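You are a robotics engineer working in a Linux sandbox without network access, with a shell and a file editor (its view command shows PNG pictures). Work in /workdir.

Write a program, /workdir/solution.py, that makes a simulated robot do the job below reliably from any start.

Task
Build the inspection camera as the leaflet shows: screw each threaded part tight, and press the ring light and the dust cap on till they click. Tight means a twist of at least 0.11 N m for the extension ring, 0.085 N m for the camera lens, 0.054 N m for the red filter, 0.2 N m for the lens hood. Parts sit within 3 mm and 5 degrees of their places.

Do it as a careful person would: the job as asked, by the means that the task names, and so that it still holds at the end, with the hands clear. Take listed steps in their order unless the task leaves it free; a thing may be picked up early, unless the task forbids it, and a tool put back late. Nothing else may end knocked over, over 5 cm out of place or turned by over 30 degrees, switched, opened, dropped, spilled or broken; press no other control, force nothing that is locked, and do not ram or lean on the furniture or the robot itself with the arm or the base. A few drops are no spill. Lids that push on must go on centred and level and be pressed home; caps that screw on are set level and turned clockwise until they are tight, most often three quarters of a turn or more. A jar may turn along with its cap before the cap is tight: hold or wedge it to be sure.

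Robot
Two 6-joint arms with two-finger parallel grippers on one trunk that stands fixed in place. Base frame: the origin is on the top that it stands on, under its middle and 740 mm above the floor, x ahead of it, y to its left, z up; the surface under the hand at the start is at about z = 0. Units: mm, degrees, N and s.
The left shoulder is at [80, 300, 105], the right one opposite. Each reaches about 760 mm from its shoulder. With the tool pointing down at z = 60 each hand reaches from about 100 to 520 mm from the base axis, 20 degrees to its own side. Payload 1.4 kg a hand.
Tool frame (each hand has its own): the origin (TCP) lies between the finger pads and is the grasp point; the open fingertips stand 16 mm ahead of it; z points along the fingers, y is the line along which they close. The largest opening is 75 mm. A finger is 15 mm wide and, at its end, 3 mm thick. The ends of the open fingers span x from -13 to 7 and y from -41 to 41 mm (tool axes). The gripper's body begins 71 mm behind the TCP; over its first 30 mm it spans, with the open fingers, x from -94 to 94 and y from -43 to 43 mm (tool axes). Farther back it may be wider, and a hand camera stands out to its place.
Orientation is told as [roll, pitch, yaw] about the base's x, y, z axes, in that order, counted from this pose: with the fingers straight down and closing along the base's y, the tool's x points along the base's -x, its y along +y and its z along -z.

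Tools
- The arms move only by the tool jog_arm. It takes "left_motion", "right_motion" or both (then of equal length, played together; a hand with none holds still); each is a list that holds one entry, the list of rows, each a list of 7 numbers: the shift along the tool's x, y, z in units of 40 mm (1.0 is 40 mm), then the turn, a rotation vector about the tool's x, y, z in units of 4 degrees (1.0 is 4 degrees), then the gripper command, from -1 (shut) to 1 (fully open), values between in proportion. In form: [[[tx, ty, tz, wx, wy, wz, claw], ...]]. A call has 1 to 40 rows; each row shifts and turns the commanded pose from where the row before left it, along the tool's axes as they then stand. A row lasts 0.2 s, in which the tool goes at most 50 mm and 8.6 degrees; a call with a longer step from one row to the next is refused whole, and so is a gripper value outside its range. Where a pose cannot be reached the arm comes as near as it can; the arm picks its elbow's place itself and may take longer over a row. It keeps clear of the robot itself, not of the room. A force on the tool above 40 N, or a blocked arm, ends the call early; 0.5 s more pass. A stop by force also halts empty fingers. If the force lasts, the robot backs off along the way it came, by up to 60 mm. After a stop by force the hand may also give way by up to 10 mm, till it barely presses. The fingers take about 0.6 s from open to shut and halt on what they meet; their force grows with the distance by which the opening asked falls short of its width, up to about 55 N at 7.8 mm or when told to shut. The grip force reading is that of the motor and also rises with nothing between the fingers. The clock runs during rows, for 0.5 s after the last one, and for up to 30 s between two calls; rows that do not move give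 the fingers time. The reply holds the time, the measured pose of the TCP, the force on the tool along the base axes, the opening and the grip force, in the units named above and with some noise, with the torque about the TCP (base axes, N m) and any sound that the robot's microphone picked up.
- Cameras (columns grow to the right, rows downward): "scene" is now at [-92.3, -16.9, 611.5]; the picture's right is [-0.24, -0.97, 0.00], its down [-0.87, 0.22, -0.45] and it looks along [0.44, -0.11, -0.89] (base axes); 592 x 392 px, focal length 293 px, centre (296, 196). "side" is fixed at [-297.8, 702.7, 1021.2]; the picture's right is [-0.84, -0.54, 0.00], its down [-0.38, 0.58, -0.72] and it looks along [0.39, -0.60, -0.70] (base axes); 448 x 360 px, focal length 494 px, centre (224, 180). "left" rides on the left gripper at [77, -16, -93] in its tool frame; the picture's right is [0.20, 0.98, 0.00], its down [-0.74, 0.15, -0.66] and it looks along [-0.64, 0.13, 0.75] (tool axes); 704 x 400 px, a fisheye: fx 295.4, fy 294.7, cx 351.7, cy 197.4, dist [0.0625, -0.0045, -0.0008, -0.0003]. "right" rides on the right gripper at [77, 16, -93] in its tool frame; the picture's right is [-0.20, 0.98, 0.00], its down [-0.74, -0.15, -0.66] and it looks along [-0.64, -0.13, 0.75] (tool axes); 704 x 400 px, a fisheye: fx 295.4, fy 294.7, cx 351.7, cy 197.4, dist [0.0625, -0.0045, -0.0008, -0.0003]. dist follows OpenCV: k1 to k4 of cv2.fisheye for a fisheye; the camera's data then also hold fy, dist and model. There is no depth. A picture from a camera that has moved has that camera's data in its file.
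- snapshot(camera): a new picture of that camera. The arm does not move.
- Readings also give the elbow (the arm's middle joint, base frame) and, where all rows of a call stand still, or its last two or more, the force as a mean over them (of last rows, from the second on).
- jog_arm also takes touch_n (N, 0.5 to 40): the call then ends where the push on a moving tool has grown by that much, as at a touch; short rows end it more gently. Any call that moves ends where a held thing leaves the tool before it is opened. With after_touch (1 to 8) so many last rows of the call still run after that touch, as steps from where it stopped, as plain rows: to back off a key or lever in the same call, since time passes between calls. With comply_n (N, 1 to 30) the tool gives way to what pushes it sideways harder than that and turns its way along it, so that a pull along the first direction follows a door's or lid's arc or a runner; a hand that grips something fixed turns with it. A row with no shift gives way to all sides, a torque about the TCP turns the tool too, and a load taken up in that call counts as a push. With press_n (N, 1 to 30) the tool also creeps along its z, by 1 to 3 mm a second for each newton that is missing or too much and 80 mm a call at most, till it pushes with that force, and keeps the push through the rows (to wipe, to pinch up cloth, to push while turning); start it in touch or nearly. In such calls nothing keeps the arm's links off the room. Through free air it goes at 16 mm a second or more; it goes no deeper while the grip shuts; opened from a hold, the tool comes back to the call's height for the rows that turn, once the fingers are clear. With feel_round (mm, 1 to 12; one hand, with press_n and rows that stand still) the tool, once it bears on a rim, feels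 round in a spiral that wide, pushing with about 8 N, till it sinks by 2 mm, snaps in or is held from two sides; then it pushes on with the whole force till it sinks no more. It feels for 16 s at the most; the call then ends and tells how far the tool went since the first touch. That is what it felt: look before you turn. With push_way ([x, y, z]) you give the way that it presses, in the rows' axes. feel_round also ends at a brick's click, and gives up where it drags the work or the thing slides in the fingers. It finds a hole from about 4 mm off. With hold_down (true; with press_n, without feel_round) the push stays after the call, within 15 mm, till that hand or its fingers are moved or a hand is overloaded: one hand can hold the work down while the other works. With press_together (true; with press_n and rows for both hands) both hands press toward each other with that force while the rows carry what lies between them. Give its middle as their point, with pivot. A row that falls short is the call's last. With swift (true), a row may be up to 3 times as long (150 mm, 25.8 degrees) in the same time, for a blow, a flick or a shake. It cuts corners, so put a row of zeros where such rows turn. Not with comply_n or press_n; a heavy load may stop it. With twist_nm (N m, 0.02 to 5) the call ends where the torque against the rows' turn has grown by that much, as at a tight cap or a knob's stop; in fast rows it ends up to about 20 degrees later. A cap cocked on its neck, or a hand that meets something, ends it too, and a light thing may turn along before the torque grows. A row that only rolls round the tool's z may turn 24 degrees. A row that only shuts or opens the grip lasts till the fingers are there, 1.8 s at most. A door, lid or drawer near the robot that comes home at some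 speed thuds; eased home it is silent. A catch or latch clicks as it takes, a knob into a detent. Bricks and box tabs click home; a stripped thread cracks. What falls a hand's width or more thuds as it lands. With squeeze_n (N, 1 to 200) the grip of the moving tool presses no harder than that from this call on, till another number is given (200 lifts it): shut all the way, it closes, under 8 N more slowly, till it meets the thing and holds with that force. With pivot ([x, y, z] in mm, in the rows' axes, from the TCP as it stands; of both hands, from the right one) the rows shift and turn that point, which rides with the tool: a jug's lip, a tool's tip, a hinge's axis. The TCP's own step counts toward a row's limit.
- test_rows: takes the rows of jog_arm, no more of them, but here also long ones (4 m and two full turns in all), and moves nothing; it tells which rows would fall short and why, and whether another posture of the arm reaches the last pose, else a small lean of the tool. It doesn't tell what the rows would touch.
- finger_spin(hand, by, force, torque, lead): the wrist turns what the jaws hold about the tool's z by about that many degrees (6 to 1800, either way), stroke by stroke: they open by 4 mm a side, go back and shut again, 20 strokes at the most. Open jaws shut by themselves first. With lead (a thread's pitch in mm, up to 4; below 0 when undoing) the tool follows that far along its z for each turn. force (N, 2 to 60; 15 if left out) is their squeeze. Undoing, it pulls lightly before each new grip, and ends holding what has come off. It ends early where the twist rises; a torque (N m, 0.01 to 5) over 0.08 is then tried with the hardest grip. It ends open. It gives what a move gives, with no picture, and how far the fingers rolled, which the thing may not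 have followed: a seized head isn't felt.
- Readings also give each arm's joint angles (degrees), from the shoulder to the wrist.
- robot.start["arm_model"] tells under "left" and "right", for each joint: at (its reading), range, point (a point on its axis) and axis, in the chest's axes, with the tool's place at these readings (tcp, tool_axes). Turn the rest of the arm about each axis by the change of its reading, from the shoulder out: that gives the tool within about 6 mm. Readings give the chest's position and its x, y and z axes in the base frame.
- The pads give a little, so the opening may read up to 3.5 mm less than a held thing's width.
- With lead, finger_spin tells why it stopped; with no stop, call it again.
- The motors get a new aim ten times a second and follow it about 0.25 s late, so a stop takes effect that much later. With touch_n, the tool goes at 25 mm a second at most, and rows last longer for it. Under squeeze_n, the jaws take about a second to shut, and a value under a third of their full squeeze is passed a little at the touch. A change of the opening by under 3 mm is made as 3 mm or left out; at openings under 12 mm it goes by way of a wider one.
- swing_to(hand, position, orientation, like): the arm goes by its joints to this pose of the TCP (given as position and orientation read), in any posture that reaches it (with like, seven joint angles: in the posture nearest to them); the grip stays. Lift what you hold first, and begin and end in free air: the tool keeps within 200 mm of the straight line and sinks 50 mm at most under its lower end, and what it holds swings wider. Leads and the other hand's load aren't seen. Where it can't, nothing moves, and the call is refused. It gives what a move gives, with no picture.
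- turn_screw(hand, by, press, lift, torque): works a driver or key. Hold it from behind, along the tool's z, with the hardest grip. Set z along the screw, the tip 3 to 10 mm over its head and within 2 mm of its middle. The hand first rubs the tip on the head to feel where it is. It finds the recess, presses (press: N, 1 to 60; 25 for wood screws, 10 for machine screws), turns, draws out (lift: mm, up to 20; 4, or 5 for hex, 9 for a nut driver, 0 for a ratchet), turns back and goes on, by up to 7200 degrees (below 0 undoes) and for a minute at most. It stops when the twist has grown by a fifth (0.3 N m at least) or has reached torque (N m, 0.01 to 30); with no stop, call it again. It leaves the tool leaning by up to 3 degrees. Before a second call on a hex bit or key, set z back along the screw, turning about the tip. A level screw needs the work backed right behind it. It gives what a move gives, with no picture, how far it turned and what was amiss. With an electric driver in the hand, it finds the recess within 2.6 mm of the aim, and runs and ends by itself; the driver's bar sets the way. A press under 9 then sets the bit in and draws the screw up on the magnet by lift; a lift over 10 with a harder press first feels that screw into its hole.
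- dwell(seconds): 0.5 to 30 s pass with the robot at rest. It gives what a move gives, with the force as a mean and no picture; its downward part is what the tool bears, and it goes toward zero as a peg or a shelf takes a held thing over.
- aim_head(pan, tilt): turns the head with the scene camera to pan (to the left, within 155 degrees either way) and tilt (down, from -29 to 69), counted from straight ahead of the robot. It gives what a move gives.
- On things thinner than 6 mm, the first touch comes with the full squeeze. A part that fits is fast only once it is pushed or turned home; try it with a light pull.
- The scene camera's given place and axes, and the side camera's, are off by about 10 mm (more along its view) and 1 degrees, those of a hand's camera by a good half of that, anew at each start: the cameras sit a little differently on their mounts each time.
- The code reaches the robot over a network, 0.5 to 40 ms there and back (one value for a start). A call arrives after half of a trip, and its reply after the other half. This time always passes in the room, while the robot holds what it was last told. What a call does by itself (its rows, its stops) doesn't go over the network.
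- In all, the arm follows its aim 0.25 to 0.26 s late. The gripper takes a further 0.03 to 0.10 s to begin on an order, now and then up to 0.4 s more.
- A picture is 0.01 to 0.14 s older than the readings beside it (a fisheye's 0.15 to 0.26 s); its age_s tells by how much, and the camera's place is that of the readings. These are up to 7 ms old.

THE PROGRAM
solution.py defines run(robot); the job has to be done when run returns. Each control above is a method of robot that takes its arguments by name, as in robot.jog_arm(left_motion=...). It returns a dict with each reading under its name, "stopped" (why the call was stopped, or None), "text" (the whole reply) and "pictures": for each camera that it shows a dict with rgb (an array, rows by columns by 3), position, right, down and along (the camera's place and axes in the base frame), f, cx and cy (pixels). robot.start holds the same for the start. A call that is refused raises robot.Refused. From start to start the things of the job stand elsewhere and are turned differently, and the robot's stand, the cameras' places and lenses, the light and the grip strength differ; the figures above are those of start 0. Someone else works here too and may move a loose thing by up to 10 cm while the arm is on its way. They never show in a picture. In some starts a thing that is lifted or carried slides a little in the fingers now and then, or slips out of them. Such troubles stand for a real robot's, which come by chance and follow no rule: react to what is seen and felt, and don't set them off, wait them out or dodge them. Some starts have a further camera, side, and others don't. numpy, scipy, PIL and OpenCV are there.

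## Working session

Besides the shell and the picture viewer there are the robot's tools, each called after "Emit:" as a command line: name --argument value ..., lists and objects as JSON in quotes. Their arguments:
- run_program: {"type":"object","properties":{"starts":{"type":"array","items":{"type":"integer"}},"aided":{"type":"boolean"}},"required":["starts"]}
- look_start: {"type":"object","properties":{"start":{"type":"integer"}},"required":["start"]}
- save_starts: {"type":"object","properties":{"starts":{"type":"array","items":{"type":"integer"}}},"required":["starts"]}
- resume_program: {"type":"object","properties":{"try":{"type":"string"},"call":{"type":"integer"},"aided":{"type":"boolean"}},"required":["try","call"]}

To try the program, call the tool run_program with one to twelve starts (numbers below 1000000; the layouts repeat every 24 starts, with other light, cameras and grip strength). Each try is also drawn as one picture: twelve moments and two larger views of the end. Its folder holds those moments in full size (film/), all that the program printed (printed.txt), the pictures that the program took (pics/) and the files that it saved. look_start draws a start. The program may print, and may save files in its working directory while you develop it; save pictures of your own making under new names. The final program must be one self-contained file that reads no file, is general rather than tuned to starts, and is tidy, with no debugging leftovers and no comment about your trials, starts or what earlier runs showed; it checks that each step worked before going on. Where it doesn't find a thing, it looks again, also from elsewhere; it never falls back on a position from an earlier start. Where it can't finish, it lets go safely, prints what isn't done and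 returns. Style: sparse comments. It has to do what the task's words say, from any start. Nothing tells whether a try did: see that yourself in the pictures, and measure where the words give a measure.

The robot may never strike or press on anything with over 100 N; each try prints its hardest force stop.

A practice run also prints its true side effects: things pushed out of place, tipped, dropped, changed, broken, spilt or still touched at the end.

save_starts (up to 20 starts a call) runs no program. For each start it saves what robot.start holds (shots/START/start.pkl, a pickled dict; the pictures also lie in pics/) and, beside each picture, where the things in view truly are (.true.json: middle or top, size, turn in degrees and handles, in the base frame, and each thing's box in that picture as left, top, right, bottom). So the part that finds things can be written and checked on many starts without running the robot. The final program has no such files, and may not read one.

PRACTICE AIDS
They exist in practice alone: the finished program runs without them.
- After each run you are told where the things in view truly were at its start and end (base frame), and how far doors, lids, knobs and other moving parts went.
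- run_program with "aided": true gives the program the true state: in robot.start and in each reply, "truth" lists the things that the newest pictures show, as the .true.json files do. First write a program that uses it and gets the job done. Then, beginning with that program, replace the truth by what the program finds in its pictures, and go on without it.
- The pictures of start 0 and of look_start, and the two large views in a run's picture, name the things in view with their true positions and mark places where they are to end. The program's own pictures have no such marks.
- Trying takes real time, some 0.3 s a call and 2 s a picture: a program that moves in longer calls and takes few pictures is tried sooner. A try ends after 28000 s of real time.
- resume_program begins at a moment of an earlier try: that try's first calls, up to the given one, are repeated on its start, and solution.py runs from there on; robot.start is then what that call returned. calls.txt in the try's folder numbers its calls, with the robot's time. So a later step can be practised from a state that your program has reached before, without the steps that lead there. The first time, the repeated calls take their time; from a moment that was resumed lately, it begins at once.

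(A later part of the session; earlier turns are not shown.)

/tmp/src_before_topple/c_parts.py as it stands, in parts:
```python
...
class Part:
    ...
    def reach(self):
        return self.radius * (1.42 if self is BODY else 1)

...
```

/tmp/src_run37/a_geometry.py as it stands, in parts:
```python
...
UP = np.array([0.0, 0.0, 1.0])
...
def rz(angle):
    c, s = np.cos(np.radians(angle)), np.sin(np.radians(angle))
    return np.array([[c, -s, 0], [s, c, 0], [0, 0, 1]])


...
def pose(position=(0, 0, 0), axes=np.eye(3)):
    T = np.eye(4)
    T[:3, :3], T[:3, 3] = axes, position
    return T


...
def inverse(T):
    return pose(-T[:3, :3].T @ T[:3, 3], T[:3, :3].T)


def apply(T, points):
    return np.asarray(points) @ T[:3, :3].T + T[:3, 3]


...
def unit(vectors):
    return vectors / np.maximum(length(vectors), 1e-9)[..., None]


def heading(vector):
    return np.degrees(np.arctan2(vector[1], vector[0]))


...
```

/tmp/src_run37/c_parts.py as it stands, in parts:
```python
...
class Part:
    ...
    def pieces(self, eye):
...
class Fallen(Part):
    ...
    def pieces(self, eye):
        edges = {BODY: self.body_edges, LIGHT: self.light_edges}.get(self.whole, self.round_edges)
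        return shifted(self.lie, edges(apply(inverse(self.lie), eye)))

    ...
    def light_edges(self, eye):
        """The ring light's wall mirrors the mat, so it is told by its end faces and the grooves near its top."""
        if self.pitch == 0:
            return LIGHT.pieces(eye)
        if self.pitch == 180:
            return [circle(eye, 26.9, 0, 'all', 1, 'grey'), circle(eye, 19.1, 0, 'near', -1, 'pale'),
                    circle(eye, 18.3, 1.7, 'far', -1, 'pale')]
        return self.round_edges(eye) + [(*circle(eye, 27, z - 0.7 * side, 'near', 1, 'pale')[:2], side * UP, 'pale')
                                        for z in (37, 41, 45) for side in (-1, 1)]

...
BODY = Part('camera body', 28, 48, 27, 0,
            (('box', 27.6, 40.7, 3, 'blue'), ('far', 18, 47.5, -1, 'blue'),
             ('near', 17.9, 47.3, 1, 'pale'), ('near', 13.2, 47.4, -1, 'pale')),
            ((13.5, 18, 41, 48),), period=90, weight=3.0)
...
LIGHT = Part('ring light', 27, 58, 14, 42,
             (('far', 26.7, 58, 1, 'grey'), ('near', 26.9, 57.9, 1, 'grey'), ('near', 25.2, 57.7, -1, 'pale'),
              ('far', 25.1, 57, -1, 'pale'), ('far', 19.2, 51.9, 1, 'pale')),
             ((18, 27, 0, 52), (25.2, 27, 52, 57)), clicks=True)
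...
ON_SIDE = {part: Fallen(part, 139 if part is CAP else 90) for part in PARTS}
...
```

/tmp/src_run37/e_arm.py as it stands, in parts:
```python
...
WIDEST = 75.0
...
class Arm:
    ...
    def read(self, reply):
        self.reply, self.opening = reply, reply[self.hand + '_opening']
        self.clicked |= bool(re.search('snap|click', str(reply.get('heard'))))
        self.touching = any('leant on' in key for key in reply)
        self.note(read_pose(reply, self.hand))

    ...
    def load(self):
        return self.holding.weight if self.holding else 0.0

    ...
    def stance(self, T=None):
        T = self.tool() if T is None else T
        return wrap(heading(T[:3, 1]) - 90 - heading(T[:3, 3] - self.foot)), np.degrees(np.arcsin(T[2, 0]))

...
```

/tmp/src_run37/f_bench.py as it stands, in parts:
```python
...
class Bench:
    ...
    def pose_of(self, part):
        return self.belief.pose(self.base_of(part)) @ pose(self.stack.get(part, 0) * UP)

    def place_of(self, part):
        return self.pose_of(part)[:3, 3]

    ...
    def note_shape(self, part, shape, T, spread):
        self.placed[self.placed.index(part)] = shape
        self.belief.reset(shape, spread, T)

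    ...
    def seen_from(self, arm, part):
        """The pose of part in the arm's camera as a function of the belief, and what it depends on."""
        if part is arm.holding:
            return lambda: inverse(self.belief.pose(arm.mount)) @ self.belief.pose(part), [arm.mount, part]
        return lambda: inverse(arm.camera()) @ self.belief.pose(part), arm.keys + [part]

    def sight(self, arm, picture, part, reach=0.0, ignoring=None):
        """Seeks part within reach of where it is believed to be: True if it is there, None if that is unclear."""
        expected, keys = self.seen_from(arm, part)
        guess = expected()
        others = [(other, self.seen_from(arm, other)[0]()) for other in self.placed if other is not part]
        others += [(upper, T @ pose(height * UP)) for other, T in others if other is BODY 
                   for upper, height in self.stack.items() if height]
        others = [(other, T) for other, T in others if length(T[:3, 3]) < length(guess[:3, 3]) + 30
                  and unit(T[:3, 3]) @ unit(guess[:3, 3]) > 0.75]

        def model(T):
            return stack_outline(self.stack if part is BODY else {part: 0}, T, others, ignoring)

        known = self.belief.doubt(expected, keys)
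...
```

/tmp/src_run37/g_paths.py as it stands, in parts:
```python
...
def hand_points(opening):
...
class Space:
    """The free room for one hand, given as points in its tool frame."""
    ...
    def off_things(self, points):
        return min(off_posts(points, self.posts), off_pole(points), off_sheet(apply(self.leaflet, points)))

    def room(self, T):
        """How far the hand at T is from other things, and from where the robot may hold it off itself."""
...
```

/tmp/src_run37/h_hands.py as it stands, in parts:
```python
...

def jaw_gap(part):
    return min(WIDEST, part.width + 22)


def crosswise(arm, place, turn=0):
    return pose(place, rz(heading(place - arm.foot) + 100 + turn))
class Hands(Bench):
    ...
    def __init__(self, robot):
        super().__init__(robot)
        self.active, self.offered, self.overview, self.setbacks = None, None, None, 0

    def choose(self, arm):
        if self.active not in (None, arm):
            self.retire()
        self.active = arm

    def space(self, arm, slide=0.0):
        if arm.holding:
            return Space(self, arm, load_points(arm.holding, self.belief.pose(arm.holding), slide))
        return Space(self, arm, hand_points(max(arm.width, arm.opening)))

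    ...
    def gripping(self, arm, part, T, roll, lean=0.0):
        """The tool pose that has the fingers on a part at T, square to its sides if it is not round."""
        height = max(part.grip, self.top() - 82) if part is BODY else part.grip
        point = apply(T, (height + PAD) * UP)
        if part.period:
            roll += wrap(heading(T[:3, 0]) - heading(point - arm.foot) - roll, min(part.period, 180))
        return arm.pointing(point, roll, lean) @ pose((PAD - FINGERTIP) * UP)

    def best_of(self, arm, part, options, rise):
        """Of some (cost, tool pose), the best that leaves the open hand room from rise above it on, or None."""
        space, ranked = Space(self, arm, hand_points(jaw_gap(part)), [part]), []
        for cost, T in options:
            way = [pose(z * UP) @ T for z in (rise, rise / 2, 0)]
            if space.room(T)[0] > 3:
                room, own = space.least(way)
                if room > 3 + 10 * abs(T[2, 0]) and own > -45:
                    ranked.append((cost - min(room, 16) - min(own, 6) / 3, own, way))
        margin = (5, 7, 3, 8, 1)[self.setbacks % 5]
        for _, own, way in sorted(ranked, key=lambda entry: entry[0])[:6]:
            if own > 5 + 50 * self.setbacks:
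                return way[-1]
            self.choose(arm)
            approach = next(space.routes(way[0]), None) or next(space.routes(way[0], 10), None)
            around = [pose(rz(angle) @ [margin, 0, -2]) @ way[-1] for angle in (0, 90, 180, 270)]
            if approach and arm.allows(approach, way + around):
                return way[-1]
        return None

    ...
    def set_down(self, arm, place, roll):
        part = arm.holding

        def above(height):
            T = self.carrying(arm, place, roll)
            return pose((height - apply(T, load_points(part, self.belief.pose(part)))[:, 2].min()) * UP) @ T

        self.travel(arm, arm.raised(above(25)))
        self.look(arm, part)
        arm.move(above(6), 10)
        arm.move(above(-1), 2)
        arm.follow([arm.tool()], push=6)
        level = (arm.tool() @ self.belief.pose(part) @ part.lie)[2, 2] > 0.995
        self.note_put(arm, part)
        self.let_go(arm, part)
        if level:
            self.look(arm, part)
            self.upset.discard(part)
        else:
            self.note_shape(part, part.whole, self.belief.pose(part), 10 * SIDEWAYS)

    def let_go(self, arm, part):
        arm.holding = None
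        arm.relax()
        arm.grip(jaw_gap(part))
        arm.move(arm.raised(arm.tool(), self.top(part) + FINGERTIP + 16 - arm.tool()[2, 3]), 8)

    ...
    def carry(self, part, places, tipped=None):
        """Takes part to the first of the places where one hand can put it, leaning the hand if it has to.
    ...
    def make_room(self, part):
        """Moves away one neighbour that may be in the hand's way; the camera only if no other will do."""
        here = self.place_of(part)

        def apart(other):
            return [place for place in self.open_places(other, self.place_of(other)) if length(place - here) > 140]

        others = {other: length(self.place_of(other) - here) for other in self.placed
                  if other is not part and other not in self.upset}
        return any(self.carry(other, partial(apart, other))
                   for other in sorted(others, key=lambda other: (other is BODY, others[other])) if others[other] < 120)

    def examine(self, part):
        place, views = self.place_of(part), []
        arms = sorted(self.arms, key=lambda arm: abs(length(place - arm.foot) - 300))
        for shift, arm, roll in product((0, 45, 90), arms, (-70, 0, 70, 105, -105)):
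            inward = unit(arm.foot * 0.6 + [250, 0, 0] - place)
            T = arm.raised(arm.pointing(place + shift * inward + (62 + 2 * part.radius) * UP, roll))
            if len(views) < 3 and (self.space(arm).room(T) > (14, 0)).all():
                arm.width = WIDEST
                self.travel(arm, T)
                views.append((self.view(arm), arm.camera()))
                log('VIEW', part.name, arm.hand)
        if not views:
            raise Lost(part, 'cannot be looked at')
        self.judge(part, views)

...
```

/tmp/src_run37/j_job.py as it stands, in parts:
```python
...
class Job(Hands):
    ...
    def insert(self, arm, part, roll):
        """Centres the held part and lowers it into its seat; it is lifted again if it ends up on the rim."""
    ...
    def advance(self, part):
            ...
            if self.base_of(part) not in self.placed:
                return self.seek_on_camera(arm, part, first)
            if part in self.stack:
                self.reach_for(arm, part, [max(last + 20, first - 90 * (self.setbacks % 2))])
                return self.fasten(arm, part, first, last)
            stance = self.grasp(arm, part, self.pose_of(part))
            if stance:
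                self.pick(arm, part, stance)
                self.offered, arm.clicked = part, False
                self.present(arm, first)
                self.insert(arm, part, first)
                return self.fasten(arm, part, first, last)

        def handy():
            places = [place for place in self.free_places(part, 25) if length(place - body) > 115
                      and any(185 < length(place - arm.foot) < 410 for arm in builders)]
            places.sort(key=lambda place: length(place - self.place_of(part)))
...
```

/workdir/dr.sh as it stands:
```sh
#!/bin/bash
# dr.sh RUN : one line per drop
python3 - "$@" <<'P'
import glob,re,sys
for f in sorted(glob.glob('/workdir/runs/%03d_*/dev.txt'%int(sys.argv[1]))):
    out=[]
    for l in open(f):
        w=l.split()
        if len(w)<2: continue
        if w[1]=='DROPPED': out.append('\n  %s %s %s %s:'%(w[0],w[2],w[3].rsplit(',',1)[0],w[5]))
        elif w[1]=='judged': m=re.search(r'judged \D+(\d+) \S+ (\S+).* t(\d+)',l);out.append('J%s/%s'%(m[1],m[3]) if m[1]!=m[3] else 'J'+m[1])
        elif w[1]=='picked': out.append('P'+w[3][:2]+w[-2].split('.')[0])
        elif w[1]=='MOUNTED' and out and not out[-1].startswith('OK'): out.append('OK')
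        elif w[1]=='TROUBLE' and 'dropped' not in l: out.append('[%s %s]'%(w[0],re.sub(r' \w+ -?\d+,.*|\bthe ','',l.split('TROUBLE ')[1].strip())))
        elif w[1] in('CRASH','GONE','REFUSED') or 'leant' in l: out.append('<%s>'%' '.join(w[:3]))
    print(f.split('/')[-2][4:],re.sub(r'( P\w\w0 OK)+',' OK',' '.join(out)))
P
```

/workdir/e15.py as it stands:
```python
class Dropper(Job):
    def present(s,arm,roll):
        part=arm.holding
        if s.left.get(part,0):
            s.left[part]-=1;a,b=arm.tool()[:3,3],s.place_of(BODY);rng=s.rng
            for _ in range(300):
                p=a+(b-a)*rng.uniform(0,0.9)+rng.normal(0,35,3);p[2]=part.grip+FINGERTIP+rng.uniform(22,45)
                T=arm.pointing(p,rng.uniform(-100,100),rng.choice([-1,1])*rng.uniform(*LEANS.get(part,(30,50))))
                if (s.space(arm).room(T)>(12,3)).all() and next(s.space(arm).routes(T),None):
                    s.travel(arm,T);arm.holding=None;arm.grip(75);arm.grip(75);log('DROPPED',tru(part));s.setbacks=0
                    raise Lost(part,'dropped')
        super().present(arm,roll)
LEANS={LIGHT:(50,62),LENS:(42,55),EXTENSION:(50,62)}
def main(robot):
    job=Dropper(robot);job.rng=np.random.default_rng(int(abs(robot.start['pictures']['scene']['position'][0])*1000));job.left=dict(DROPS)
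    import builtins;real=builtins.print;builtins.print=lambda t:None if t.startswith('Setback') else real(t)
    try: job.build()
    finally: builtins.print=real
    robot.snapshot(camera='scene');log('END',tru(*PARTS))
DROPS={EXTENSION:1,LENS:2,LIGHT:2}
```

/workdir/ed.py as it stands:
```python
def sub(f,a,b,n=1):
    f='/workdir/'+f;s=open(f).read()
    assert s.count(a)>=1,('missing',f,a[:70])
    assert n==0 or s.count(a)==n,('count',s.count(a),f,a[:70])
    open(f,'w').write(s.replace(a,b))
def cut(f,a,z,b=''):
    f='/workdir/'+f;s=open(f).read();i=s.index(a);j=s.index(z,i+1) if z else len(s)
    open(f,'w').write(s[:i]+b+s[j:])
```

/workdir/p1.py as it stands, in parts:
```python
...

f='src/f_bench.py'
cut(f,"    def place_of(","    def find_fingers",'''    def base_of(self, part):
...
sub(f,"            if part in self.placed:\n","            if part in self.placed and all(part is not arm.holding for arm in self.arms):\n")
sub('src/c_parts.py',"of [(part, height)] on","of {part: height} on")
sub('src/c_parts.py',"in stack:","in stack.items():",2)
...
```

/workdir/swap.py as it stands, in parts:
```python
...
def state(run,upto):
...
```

View /workdir/v/a.png

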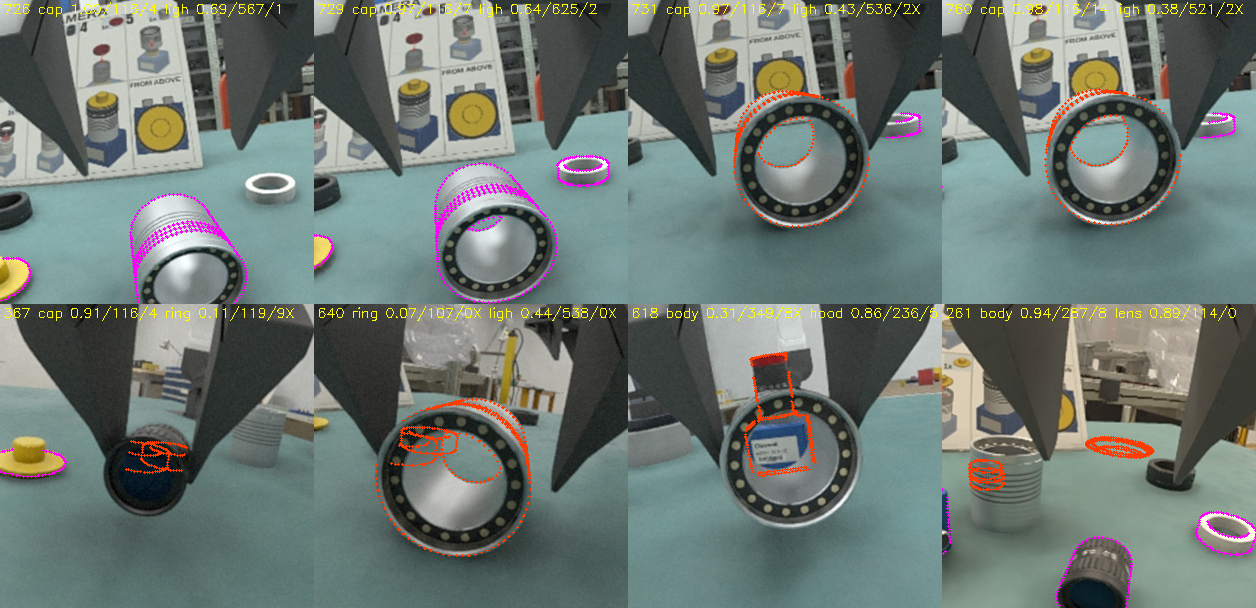

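```bash
cd /workdir && export OMP_NUM_THREADS=1 && python3 - <<'E'
from ed import *
C='src/c_parts.py'
sub(C,'''        if self.pitch == 0:
            return LIGHT.pieces(eye)
        if self.pitch == 180:
''','''        end_on = unit(eye - LIGHT.height / 2 * UP)[2]
        if self.pitch == 0 or end_on > 0.8:
            return LIGHT.pieces(eye)
        if self.pitch == 180 or end_on < -0.8:
''')
sub('src/f_bench.py','''        others = [(other, self.seen_from(arm, other)[0]()) for other in self.placed if other is not part]
''','''        others = [(other.whole, self.seen_from(arm, other)[0]() @ other.lie)
                  for other in self.placed if other is not part]
''')
E
W=170 ./dv.sh 37 134 '  turned|tested|VIEW' | awk '{n=substr($1,2)+0; if (n>364 && n<460) print}'; cat > /tmp/q.py <<'E'
import sys;sys.path.insert(0,'/workdir')
from swap import *
import io,contextlib
with contextlib.redirect_stdout(io.StringIO()): m,J=state('37.134',385)
J.surveyed=J.arms[:]
s=m.ON_SIDE[m.LENS];P=J.place_of(m.LENS);J.note_shape(m.LENS,s,m.pose(P,m.rz(-82)),np.ones(6));print(P,J.leaflet[:3,3],m.heading(J.leaflet[:3,0]),m.apply(m.inverse(J.leaflet),P))
for a in J.arms:
    for lean in (0,15,-15,30,-30):
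        seen=set()
        for roll in (-45,45):
            T=J.gripping(a,s,J.pose_of(s),roll,lean);sp=m.Space(J,a,m.hand_points(m.jaw_gap(s)),[s]);r=sp.room(T)
            if r[0]>-100: print(a.hand,lean,'roll %.0f'%a.stance(T)[0],'dir %.2f'%(T[:3,2]@J.pose_of(s)[:3,0]),r,'hand %.0f'%sp.off_things(m.apply(T,sp.points)))
E
timeout 550 python3 /tmp/q.py | uniq
```

```text
c365 DROPPED lens 402,97,-4 y8 t90
c365 TROUBLE the camera lens dropped lens 402,97,-4 y8 t90 | body 211,-172,0 y120 t0
c371 measured camera lens 0.36 [7.61 -0.56 -2.42 2.54 4.35 -0.02]
c386 judged camera lens 90 -81.45 0.73  | -81:5.9 -81:5.8 96:3.6 97:3.4 |  | lens 402,97,-4 y8 t90
c386 TROUBLE the camera lens cannot be stood up lens 402,97,-4 y8 t90 | body 211,-172,0 y120 t0
c398 judged camera lens 90 -90.57 0.40  |  |  | lens 402,97,-4 y8 t90
c398 TROUBLE the camera lens is not where it was lens 402,97,-4 y8 t90 | body 211,-172,0 y120 t0
c414 judged camera lens 90 -90.26 0.35  |  |  | lens 402,97,-4 y8 t90
c414 TROUBLE the camera lens is not where it was lens 402,97,-4 y8 t90 | body 211,-172,0 y120 t0
c437 judged camera lens 90 -81.89 0.76  | -81:6.2 -81:6.1 97:3.7 |  | lens 402,97,-4 y8 t90
c437 TROUBLE the camera lens cannot be stood up lens 402,97,-4 y8 t90 | body 211,-172,0 y120 t0
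c457 judged camera lens 90 42.89 0.35  |  |  | lens 402,97,-4 y8 t90
c457 TROUBLE the camera lens is not where it was lens 402,97,-4 y8 t90 | body 211,-172,0 y120 t0
[-12.46   0.    26.09] [ 446. -124.    0.] 9.0 [-433.41  194.19   26.09]
left 0 roll 22 dir 0.00 [-22.22 -40.57] hand -22
left 15 roll 21 dir -0.26 [-21.31 -39.81] hand -21
left -15 roll 22 dir 0.26 [-20.94 -40.89] hand -21
left -30 roll 22 dir 0.50 [-47.31 -41.32] hand -21
right 0 roll -6 dir 0.00 [-22.22 -44.52] hand -22
right 15 roll -6 dir 0.26 [-21.31 -44.22] hand -21
right -15 roll -6 dir -0.26 [-21.3  -45.43] hand -21
right -30 roll -6 dir -0.50 [-38.98 -45.47] hand -21
```

```bash
cd /workdir && export OMP_NUM_THREADS=1 && sed -i 's/P=J.place_of(m.LENS)/P=J.place_of(m.HOOD)-[353,-95,0]+np.array([402,97,0.])/' /tmp/q.py && python3 /tmp/q.py | uniq; python3 fm.py "37.134:range(378,415)" 4 0.45 "0:400,0:704" nodots
```

```text
[393.62  96.16   0.03] [ 446. -124.    0.] 9.0 [-17.29 225.64   0.03]
left 0 roll -51 dir 0.00 [ -3.83 233.34] hand -4
left 15 roll -50 dir -0.26 [ -4.37 235.33] hand -3
left -15 roll -51 dir 0.26 [ -4.99 222.77] hand -5
left 30 roll 129 dir 0.50 [ -7.44 204.25] hand -7
left -30 roll -51 dir 0.50 [ -5.48 216.01] hand -5
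right -15 roll 48 dir -0.26 [ -5.87 229.16] hand -6
right -30 roll 49 dir -0.50 [ -7.   233.41] hand -7
8
```

View /workdir/v/a.png

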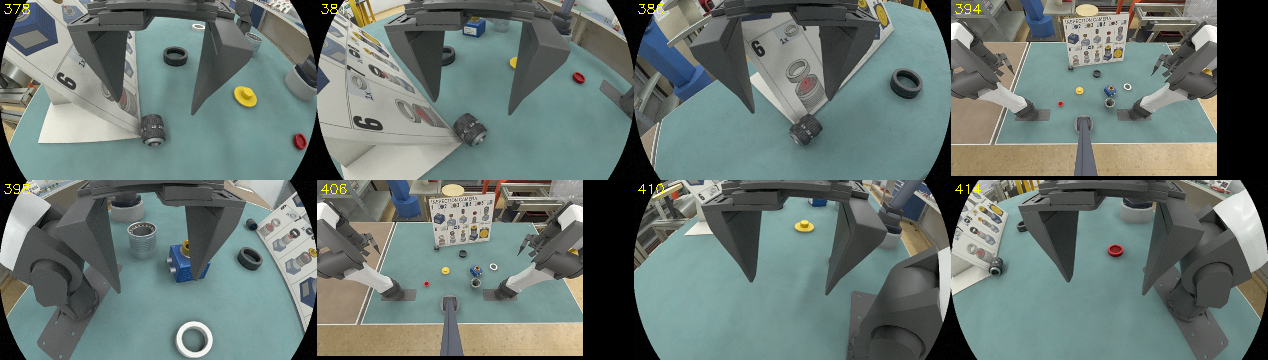

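```bash
cd /workdir && export OMP_NUM_THREADS=1 && python3 - <<'E'
from ed import *
H='src/h_hands.py';J='src/j_job.py'
sub(H,'''def jaw_gap(part):
    return min(WIDEST, part.width + 22)


''','')
sub(H,'jaw_gap(','self.jaw_gap(',0);sub(J,'jaw_gap(','self.jaw_gap(',0)
sub(H,'''None, None, None, 0

''','''None, None, None, 0
        self.hemmed = None  # a part with little room round it

    def jaw_gap(self, part):
        return min(WIDEST, part.width + (10 if part is self.hemmed else 22))

''')
sub(H,'''[part]), []
        for cost, T in options:''','''[part]), []
        needed = -2 if part is self.hemmed else 3
        for cost, T in options:''')
sub(H,'if space.room(T)[0] > 3:','if space.room(T)[0] > needed:')
sub(H,'if room > 3 + 10','if room > needed + 10')
cut(H,'''        """Moves away one neighbour''','''        here =''','''        """Moves a neighbour out of the hand's way, the camera last of all; failing that, allows a tighter reach."""
''')
cut(H,'''        return any(self.carry(other''','''
    def examine''','''        for other in sorted(others, key=lambda other: (other is BODY, others[other])):
            if others[other] < 120 and self.carry(other, partial(apart, other)):
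                return True
        before, self.hemmed = self.hemmed, part
        return before is not part
''')
sub(H,'''        self.let_go(arm, part)
        if level:''','''        self.let_go(arm, part)
        self.hemmed = None
        if level:''')
sub(J,'''                self.offered, arm.clicked = part, False''','''                self.offered, self.hemmed, arm.clicked = part, None, False''')
E
python3 final.py; sed -i 's/^DROPS=.*/DROPS={LENS:2,LIGHT:2,DIFFUSER:1,HOOD:1,CAP:1};LEANS.update({HOOD:(45,65),CAP:(45,65),DIFFUSER:(45,62)})/' e15.py; ./mk.sh e15.py
```

```text
lines 1848 longest 120 over 120: 0
unused ['_', '__post_init__', 'run']
undefined set()
```

Emit:
run_program --starts '[134,138,139,140,141,142]' --aided true

```text
start 134: the program ran to its end; ended at 1921 s after 1145 calls; force stops 0; side effects: none; picture: runs/038_start134/film.png
truly, at the start (base frame, mm): camera body middle [206.0, -177.0, 24.0], turned 173.0 degrees; diffuser ring middle [246.0, -297.0, 6.0], turned -103.0 degrees; extension ring middle [281.0, -24.0, 8.0], turned 68.0 degrees; camera lens middle [256.0, -89.0, 19.0], turned -145.0 degrees; red filter middle [126.0, 143.0, 6.0], turned -66.0 degrees; ring light middle [115.0, -150.0, 29.0], turned -151.0 degrees; lens hood middle [353.0, -95.0, 11.0], turned -169.0 degrees; dust cap middle [219.0, 53.0, 10.0], turned -161.0 degrees; leaflet middle [546.0, -91.0, 133.0], turned -81.0 degrees
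truly, at the end (base frame, mm): camera body middle [339.0, -203.0, 24.0], turned 89.0 degrees; diffuser ring middle [343.0, -203.0, 100.0], turned 67.0 degrees; extension ring middle [343.0, -203.0, 52.0], turned 9.0 degrees; camera lens middle [343.0, -203.0, 75.0], turned 59.0 degrees; red filter middle [343.0, -203.0, 97.0], turned -5.0 degrees; ring light middle [343.0, -203.0, 71.0], turned 65.0 degrees; lens hood middle [343.0, -203.0, 104.0], turned 87.0 degrees; dust cap middle [343.0, -203.0, 120.0], turned -7.0 degrees
The camera is built.

start 138: the program ran to its end; ended at 1557 s after 912 calls; force stops 0; side effects: none; picture: runs/038_start138/film.png
truly, at the start (base frame, mm): camera body middle [128.0, -118.0, 24.0], turned 160.0 degrees; diffuser ring middle [177.0, 70.0, 6.0], turned 105.0 degrees; extension ring middle [219.0, -82.0, 8.0], turned 85.0 degrees; camera lens middle [274.0, 303.0, 19.0], turned -44.0 degrees; red filter middle [245.0, 73.0, 6.0], turned 111.0 degrees; ring light middle [51.0, 131.0, 29.0], turned 71.0 degrees; lens hood middle [322.0, 64.0, 11.0], turned 62.0 degrees; dust cap middle [394.0, 343.0, 10.0], turned -71.0 degrees; leaflet middle [516.0, 36.0, 133.0], turned -87.0 degrees
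truly, at the end (base frame, mm): camera body middle [242.0, 194.0, 24.0], turned 60.0 degrees; diffuser ring middle [246.0, 191.0, 100.0], turned 59.0 degrees; extension ring middle [246.0, 191.0, 52.0], turned -67.0 degrees; camera lens middle [246.0, 191.0, 75.0], turned -17.0 degrees; red filter middle [246.0, 191.0, 97.0], turned 75.0 degrees; ring light middle [246.0, 191.0, 71.0], turned 110.0 degrees; lens hood middle [246.0, 191.0, 104.0], turned 173.0 degrees; dust cap middle [246.0, 191.0, 120.0], turned 144.0 degrees
The camera is built.

start 139: the program ran to its end; ended at 1613 s after 960 calls; force stops 0; side effects: none; picture: runs/038_start139/film.png
truly, at the start (base frame, mm): camera body middle [281.0, 163.0, 24.0], turned 79.0 degrees; diffuser ring middle [321.0, -91.0, 6.0], turned -105.0 degrees; extension ring middle [116.0, -184.0, 8.0], turned 144.0 degrees; camera lens middle [186.0, 187.0, 19.0], turned -63.0 degrees; red filter middle [372.0, -22.0, 6.0], turned 5.0 degrees; ring light middle [153.0, 10.0, 29.0], turned 162.0 degrees; lens hood middle [286.0, 2.0, 11.0], turned 63.0 degrees; dust cap middle [377.0, 116.0, 10.0], turned 137.0 degrees; leaflet middle [587.0, -84.0, 133.0], turned -90.0 degrees
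truly, at the end (base frame, mm): camera body middle [308.0, 236.0, 24.0], turned 23.0 degrees; diffuser ring middle [394.0, 106.0, 17.0], turned -149.0 degrees; extension ring middle [310.0, 232.0, 52.0], turned 94.0 degrees; camera lens middle [310.0, 232.0, 75.0], turned -64.0 degrees; red filter middle [310.0, 232.0, 97.0], turned -4.0 degrees; ring light middle [310.0, 232.0, 72.0], turned -17.0 degrees; lens hood middle [286.0, 2.0, 11.0], turned 63.0 degrees; dust cap middle [377.0, 116.0, 10.0], turned 137.0 degrees
Not mounted: diffuser ring, lens hood, dust cap

start 140: the program ran to its end; ended at 1931 s after 1199 calls; force stops 0; side effects: none; picture: runs/038_start140/film.png
truly, at the start (base frame, mm): camera body middle [295.0, -55.0, 24.0], turned 94.0 degrees; diffuser ring middle [181.0, -323.0, 6.0], turned 16.0 degrees; extension ring middle [376.0, -100.0, 8.0], turned 173.0 degrees; camera lens middle [147.0, 164.0, 19.0], turned -153.0 degrees; red filter middle [408.0, 63.0, 6.0], turned 29.0 degrees; ring light middle [294.0, 123.0, 29.0], turned -52.0 degrees; lens hood middle [170.0, -59.0, 11.0], turned 163.0 degrees; dust cap middle [185.0, 281.0, 10.0], turned -67.0 degrees; leaflet middle [564.0, -124.0, 133.0], turned -89.0 degrees
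truly, at the end (base frame, mm): camera body middle [230.0, 11.0, 24.0], turned 56.0 degrees; diffuser ring middle [234.0, 8.0, 100.0], turned -69.0 degrees; extension ring middle [234.0, 8.0, 52.0], turned 96.0 degrees; camera lens middle [234.0, 8.0, 75.0], turned 71.0 degrees; red filter middle [234.0, 8.0, 97.0], turned -51.0 degrees; ring light middle [234.0, 8.0, 71.0], turned 65.0 degrees; lens hood middle [234.0, 9.0, 104.0], turned -13.0 degrees; dust cap middle [234.0, 9.0, 120.0], turned -151.0 degrees
The camera is built.

start 141: the program ran to its end; ended at 1913 s after 1065 calls; force stops 0; side effects: none; picture: runs/038_start141/film.png
truly, at the start (base frame, mm): camera body middle [232.0, -71.0, 24.0], turned 64.0 degrees; diffuser ring middle [287.0, 79.0, 6.0], turned -124.0 degrees; extension ring middle [348.0, 9.0, 8.0], turned 17.0 degrees; camera lens middle [309.0, 227.0, 19.0], turned -20.0 degrees; red filter middle [400.0, 296.0, 6.0], turned -168.0 degrees; ring light middle [362.0, -85.0, 29.0], turned 25.0 degrees; lens hood middle [82.0, 93.0, 11.0], turned -149.0 degrees; dust cap middle [189.0, 89.0, 10.0], turned -19.0 degrees; leaflet middle [555.0, 153.0, 133.0], turned -96.0 degrees
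truly, at the end (base frame, mm): camera body middle [226.0, -23.0, 24.0], turned -71.0 degrees; diffuser ring middle [222.0, -25.0, 100.0], turned 50.0 degrees; extension ring middle [222.0, -25.0, 52.0], turned -112.0 degrees; camera lens middle [222.0, -25.0, 75.0], turned -122.0 degrees; red filter middle [222.0, -25.0, 97.0], turned 27.0 degrees; ring light middle [222.0, -25.0, 71.0], turned 82.0 degrees; lens hood middle [222.0, -25.0, 104.0], turned -172.0 degrees; dust cap middle [222.0, -25.0, 120.0], turned -153.0 degrees; leaflet middle [555.0, 153.0, 133.0], turned -96.0 degrees
The camera is built.

start 142: the program ran to its end; ended at 1894 s after 1083 calls; force stops 0; side effects: none; picture: runs/038_start142/film.png
truly, at the start (base frame, mm): camera body middle [280.0, 201.0, 24.0], turned -19.0 degrees; diffuser ring middle [351.0, -313.0, 6.0], turned 173.0 degrees; extension ring middle [294.0, 29.0, 8.0], turned -114.0 degrees; camera lens middle [408.0, -116.0, 19.0], turned -143.0 degrees; red filter middle [237.0, -14.0, 6.0], turned -74.0 degrees; ring light middle [313.0, -127.0, 29.0], turned -162.0 degrees; lens hood middle [234.0, -245.0, 11.0], turned 146.0 degrees; dust cap middle [379.0, 83.0, 10.0], turned -155.0 degrees; leaflet middle [568.0, -133.0, 133.0], turned -86.0 degrees
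truly, at the end (base frame, mm): camera body middle [155.0, 37.0, 24.0], turned 102.0 degrees; diffuser ring middle [160.0, 39.0, 100.0], turned -131.0 degrees; extension ring middle [160.0, 38.0, 52.0], turned 98.0 degrees; camera lens middle [160.0, 38.0, 75.0], turned 110.0 degrees; red filter middle [160.0, 38.0, 97.0], turned -150.0 degrees; ring light middle [160.0, 38.0, 71.0], turned -172.0 degrees; lens hood middle [160.0, 38.0, 104.0], turned 109.0 degrees; dust cap middle [160.0, 38.0, 120.0], turned 99.0 degrees; leaflet middle [568.0, -133.0, 133.0], turned -86.0 degrees
The camera is built.
```

```bash
cd /workdir; cp -r src /tmp/src_run38; ./dr.sh 38 | sed 's/ is not where it was//g' | grep -vE ': J0( P..0)?( OK)?( P..0)* *$' | cut -c1-260; ./dr.sh 38 | grep -c '^  c'
```

```text
start134 Pri0 OK Ple0 
  c149 lens 235,-110 t90: J90 Pho0 Pbo0 Ple40 J0 Ple0 
  c264 lens 209,-191 t90: J90 Ple0 J90 Ple0 J90 Ple-40 J0 Ple0 OK Pli0 
  c624 light 153,-115 t90: J90 Pli-40 J0 Pli0 
  c705 light 298,-12 t90: J90 Pli40 J0 OK Pri0 
  c815 ring 171,-280 t0: J0 Pri30 OK Pho0 
  c918 hood 413,-59 t0: J0 Pho-30 OK Pca0 
start138 Pbo0 OK Ple0 
  c179 lens 281,289 t90: J90 Ple40 J0 Ple0 
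  c258 lens 271,316 t90: J90 Ple40 J0 OK Pri0 
  c827 cap 438,297 t0: J0 Pca-30 OK
start139 Pri30 OK Ple0 
  c183 lens 222,117 t90: J90 Pbo0 Ple-40 J0 Ple0 
  c279 lens 222,172 t90: J90 Ple0 J90/89 Ple40 J0 OK Pli0 
  c589 light 206,58 t90: J90 Pli-40 J0 Pli0 
  c674 light 207,126 t90: J90 Pli0 J90 Pli40 J0 OK Pri0 
  c843 ring 394,106 t30: J90/30 [c857 diffuser ring] J90/30 [c869 diffuser ring cannot be stood up] J90/30 [c881 diffuser ring cannot be stood up] J90/30 [c893 diffuser ring cannot be stood up] J90/30 [c905 diffuser ring cannot be stood up] J90/30 [c917 diffus
start140 Pbo0 OK Ple0 
  c166 lens 314,-6 t90: J90 Ple0 J90 Ple40 J0 Ple0 
  c551 light 248,152 t90: J90 Pli-40 [c584 ring light has slipped out of fingers] J90/89 Pli-40 [c622 ring light has slipped out of fingers] J90 Pli0 J90 Pli40 J0 Pli0 
  c751 light 251,207 t90: J90 Pli40 J0 OK Pri0 
  c951 hood 245,-103 t0: J0 OK Pca15 Pca0 [c1136 dust cap has slipped out of fingers] J0 OK
start141 Pbo0 OK Ple0 
  c160 lens 212,116 t90: J90 Ple-40 J0 Ple0 
  c236 lens 228,72 t90: J90 Ple0 J90 Ple40 J0 OK [c438 red filter] OK Pli0 
  c563 light 343,-106 t90: J90 Pli40 J0 Pli0 
  c629 light 236,-141 t90: J90 Pli0 J90 Pli40 J0 OK Pri0 
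start142 Pbo0 OK Ple0 
  c166 lens 364,-105 t90: J90 Pli0 Ple40 J0 Ple0 
  c264 lens 201,59 t90: J90 Ple0 J90 Ple40 J0 OK Pli0 [c589 ring light has slipped out of fingers] J0 Pli0 
  c630 light 249,-44 t90: J90 [c658 ring light] J90 Pli40 J0 OK Pri0 [c771 diffuser ring has slipped out of fingers] J0 Pri-30 OK Pho0 
  c872 hood 211,5 t0: J0 Pho-30 OK Pca0 
35
```

```bash
cd /workdir && export OMP_NUM_THREADS=1 && cat > /tmp/q.py <<'E'
import glob,re,pickle,numpy as np,collections
D=collections.defaultdict(list)
for f in sorted(glob.glob('/workdir/runs/0[1-3]*/dev.txt')):
    cs=[(int(m[1]),m[2]) for m in re.finditer(r'c(\d+) +! jog_arm stopped in row \d+ \((\w+) hand\): the held thing left',open(f).read())]
    if not cs: continue
    L=pickle.load(open(f.replace('dev.txt','log.pkl'),'rb'))['log']
    for c,h in cs:
        r=L[c-1]['r'];p=np.array(r[h+'_position'])
        prev=[t for e in L[max(0,c-4):c-1] for t in e['r'].get('truth') or [] if t['name']!='leaflet']
        q=[np.array(e['r'][h+'_position']) for e in L[:c-1] if h+'_position' in e['r']][-1]
        if not prev: continue
        t0=min(prev[::-1],key=lambda t:np.linalg.norm(t['centre']-q))
        after=[t for e in L[c-1:c+12] for t in e['r'].get('truth') or [] if t['name']==t0['name']]
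        if after: t=after[-1];D[t0['name']].append('%s>%d z%d d%d'%(int(t0['tilt']) if t0['tilt']>15 else '',t['tilt'],p[2],np.linalg.norm((t['centre']-p-(t0['centre']-q))[:2])))
for k,v in D.items(): print(k,len(v),', '.join(v))
E
timeout 570 python3 /tmp/q.py
```

```text
camera lens 5 >90 z83 d29, >0 z59 d2, >90 z108 d78, >90 z100 d14, 90>90 z50 d10
ring light 12 >0 z136 d7, >0 z110 d21, >0 z94 d23, >90 z133 d97, 91>90 z76 d13, >90 z139 d44, 89>90 z89 d26, 90>90 z72 d9, 89>89 z74 d5, 90>89 z71 d7, 89>90 z71 d32, >0 z92 d6
extension ring 2 >0 z93 d129, >0 z94 d71
camera body 5 >0 z76 d5, >180 z100 d64, >0 z75 d10, 90>0 z80 d24, >0 z96 d39
diffuser ring 8 >0 z108 d39, >0 z43 d2, >0 z48 d3, >0 z73 d21, >0 z116 d30, >0 z69 d5, >0 z130 d34, >0 z63 d31
dust cap 2 >0 z163 d22, >0 z56 d29
```

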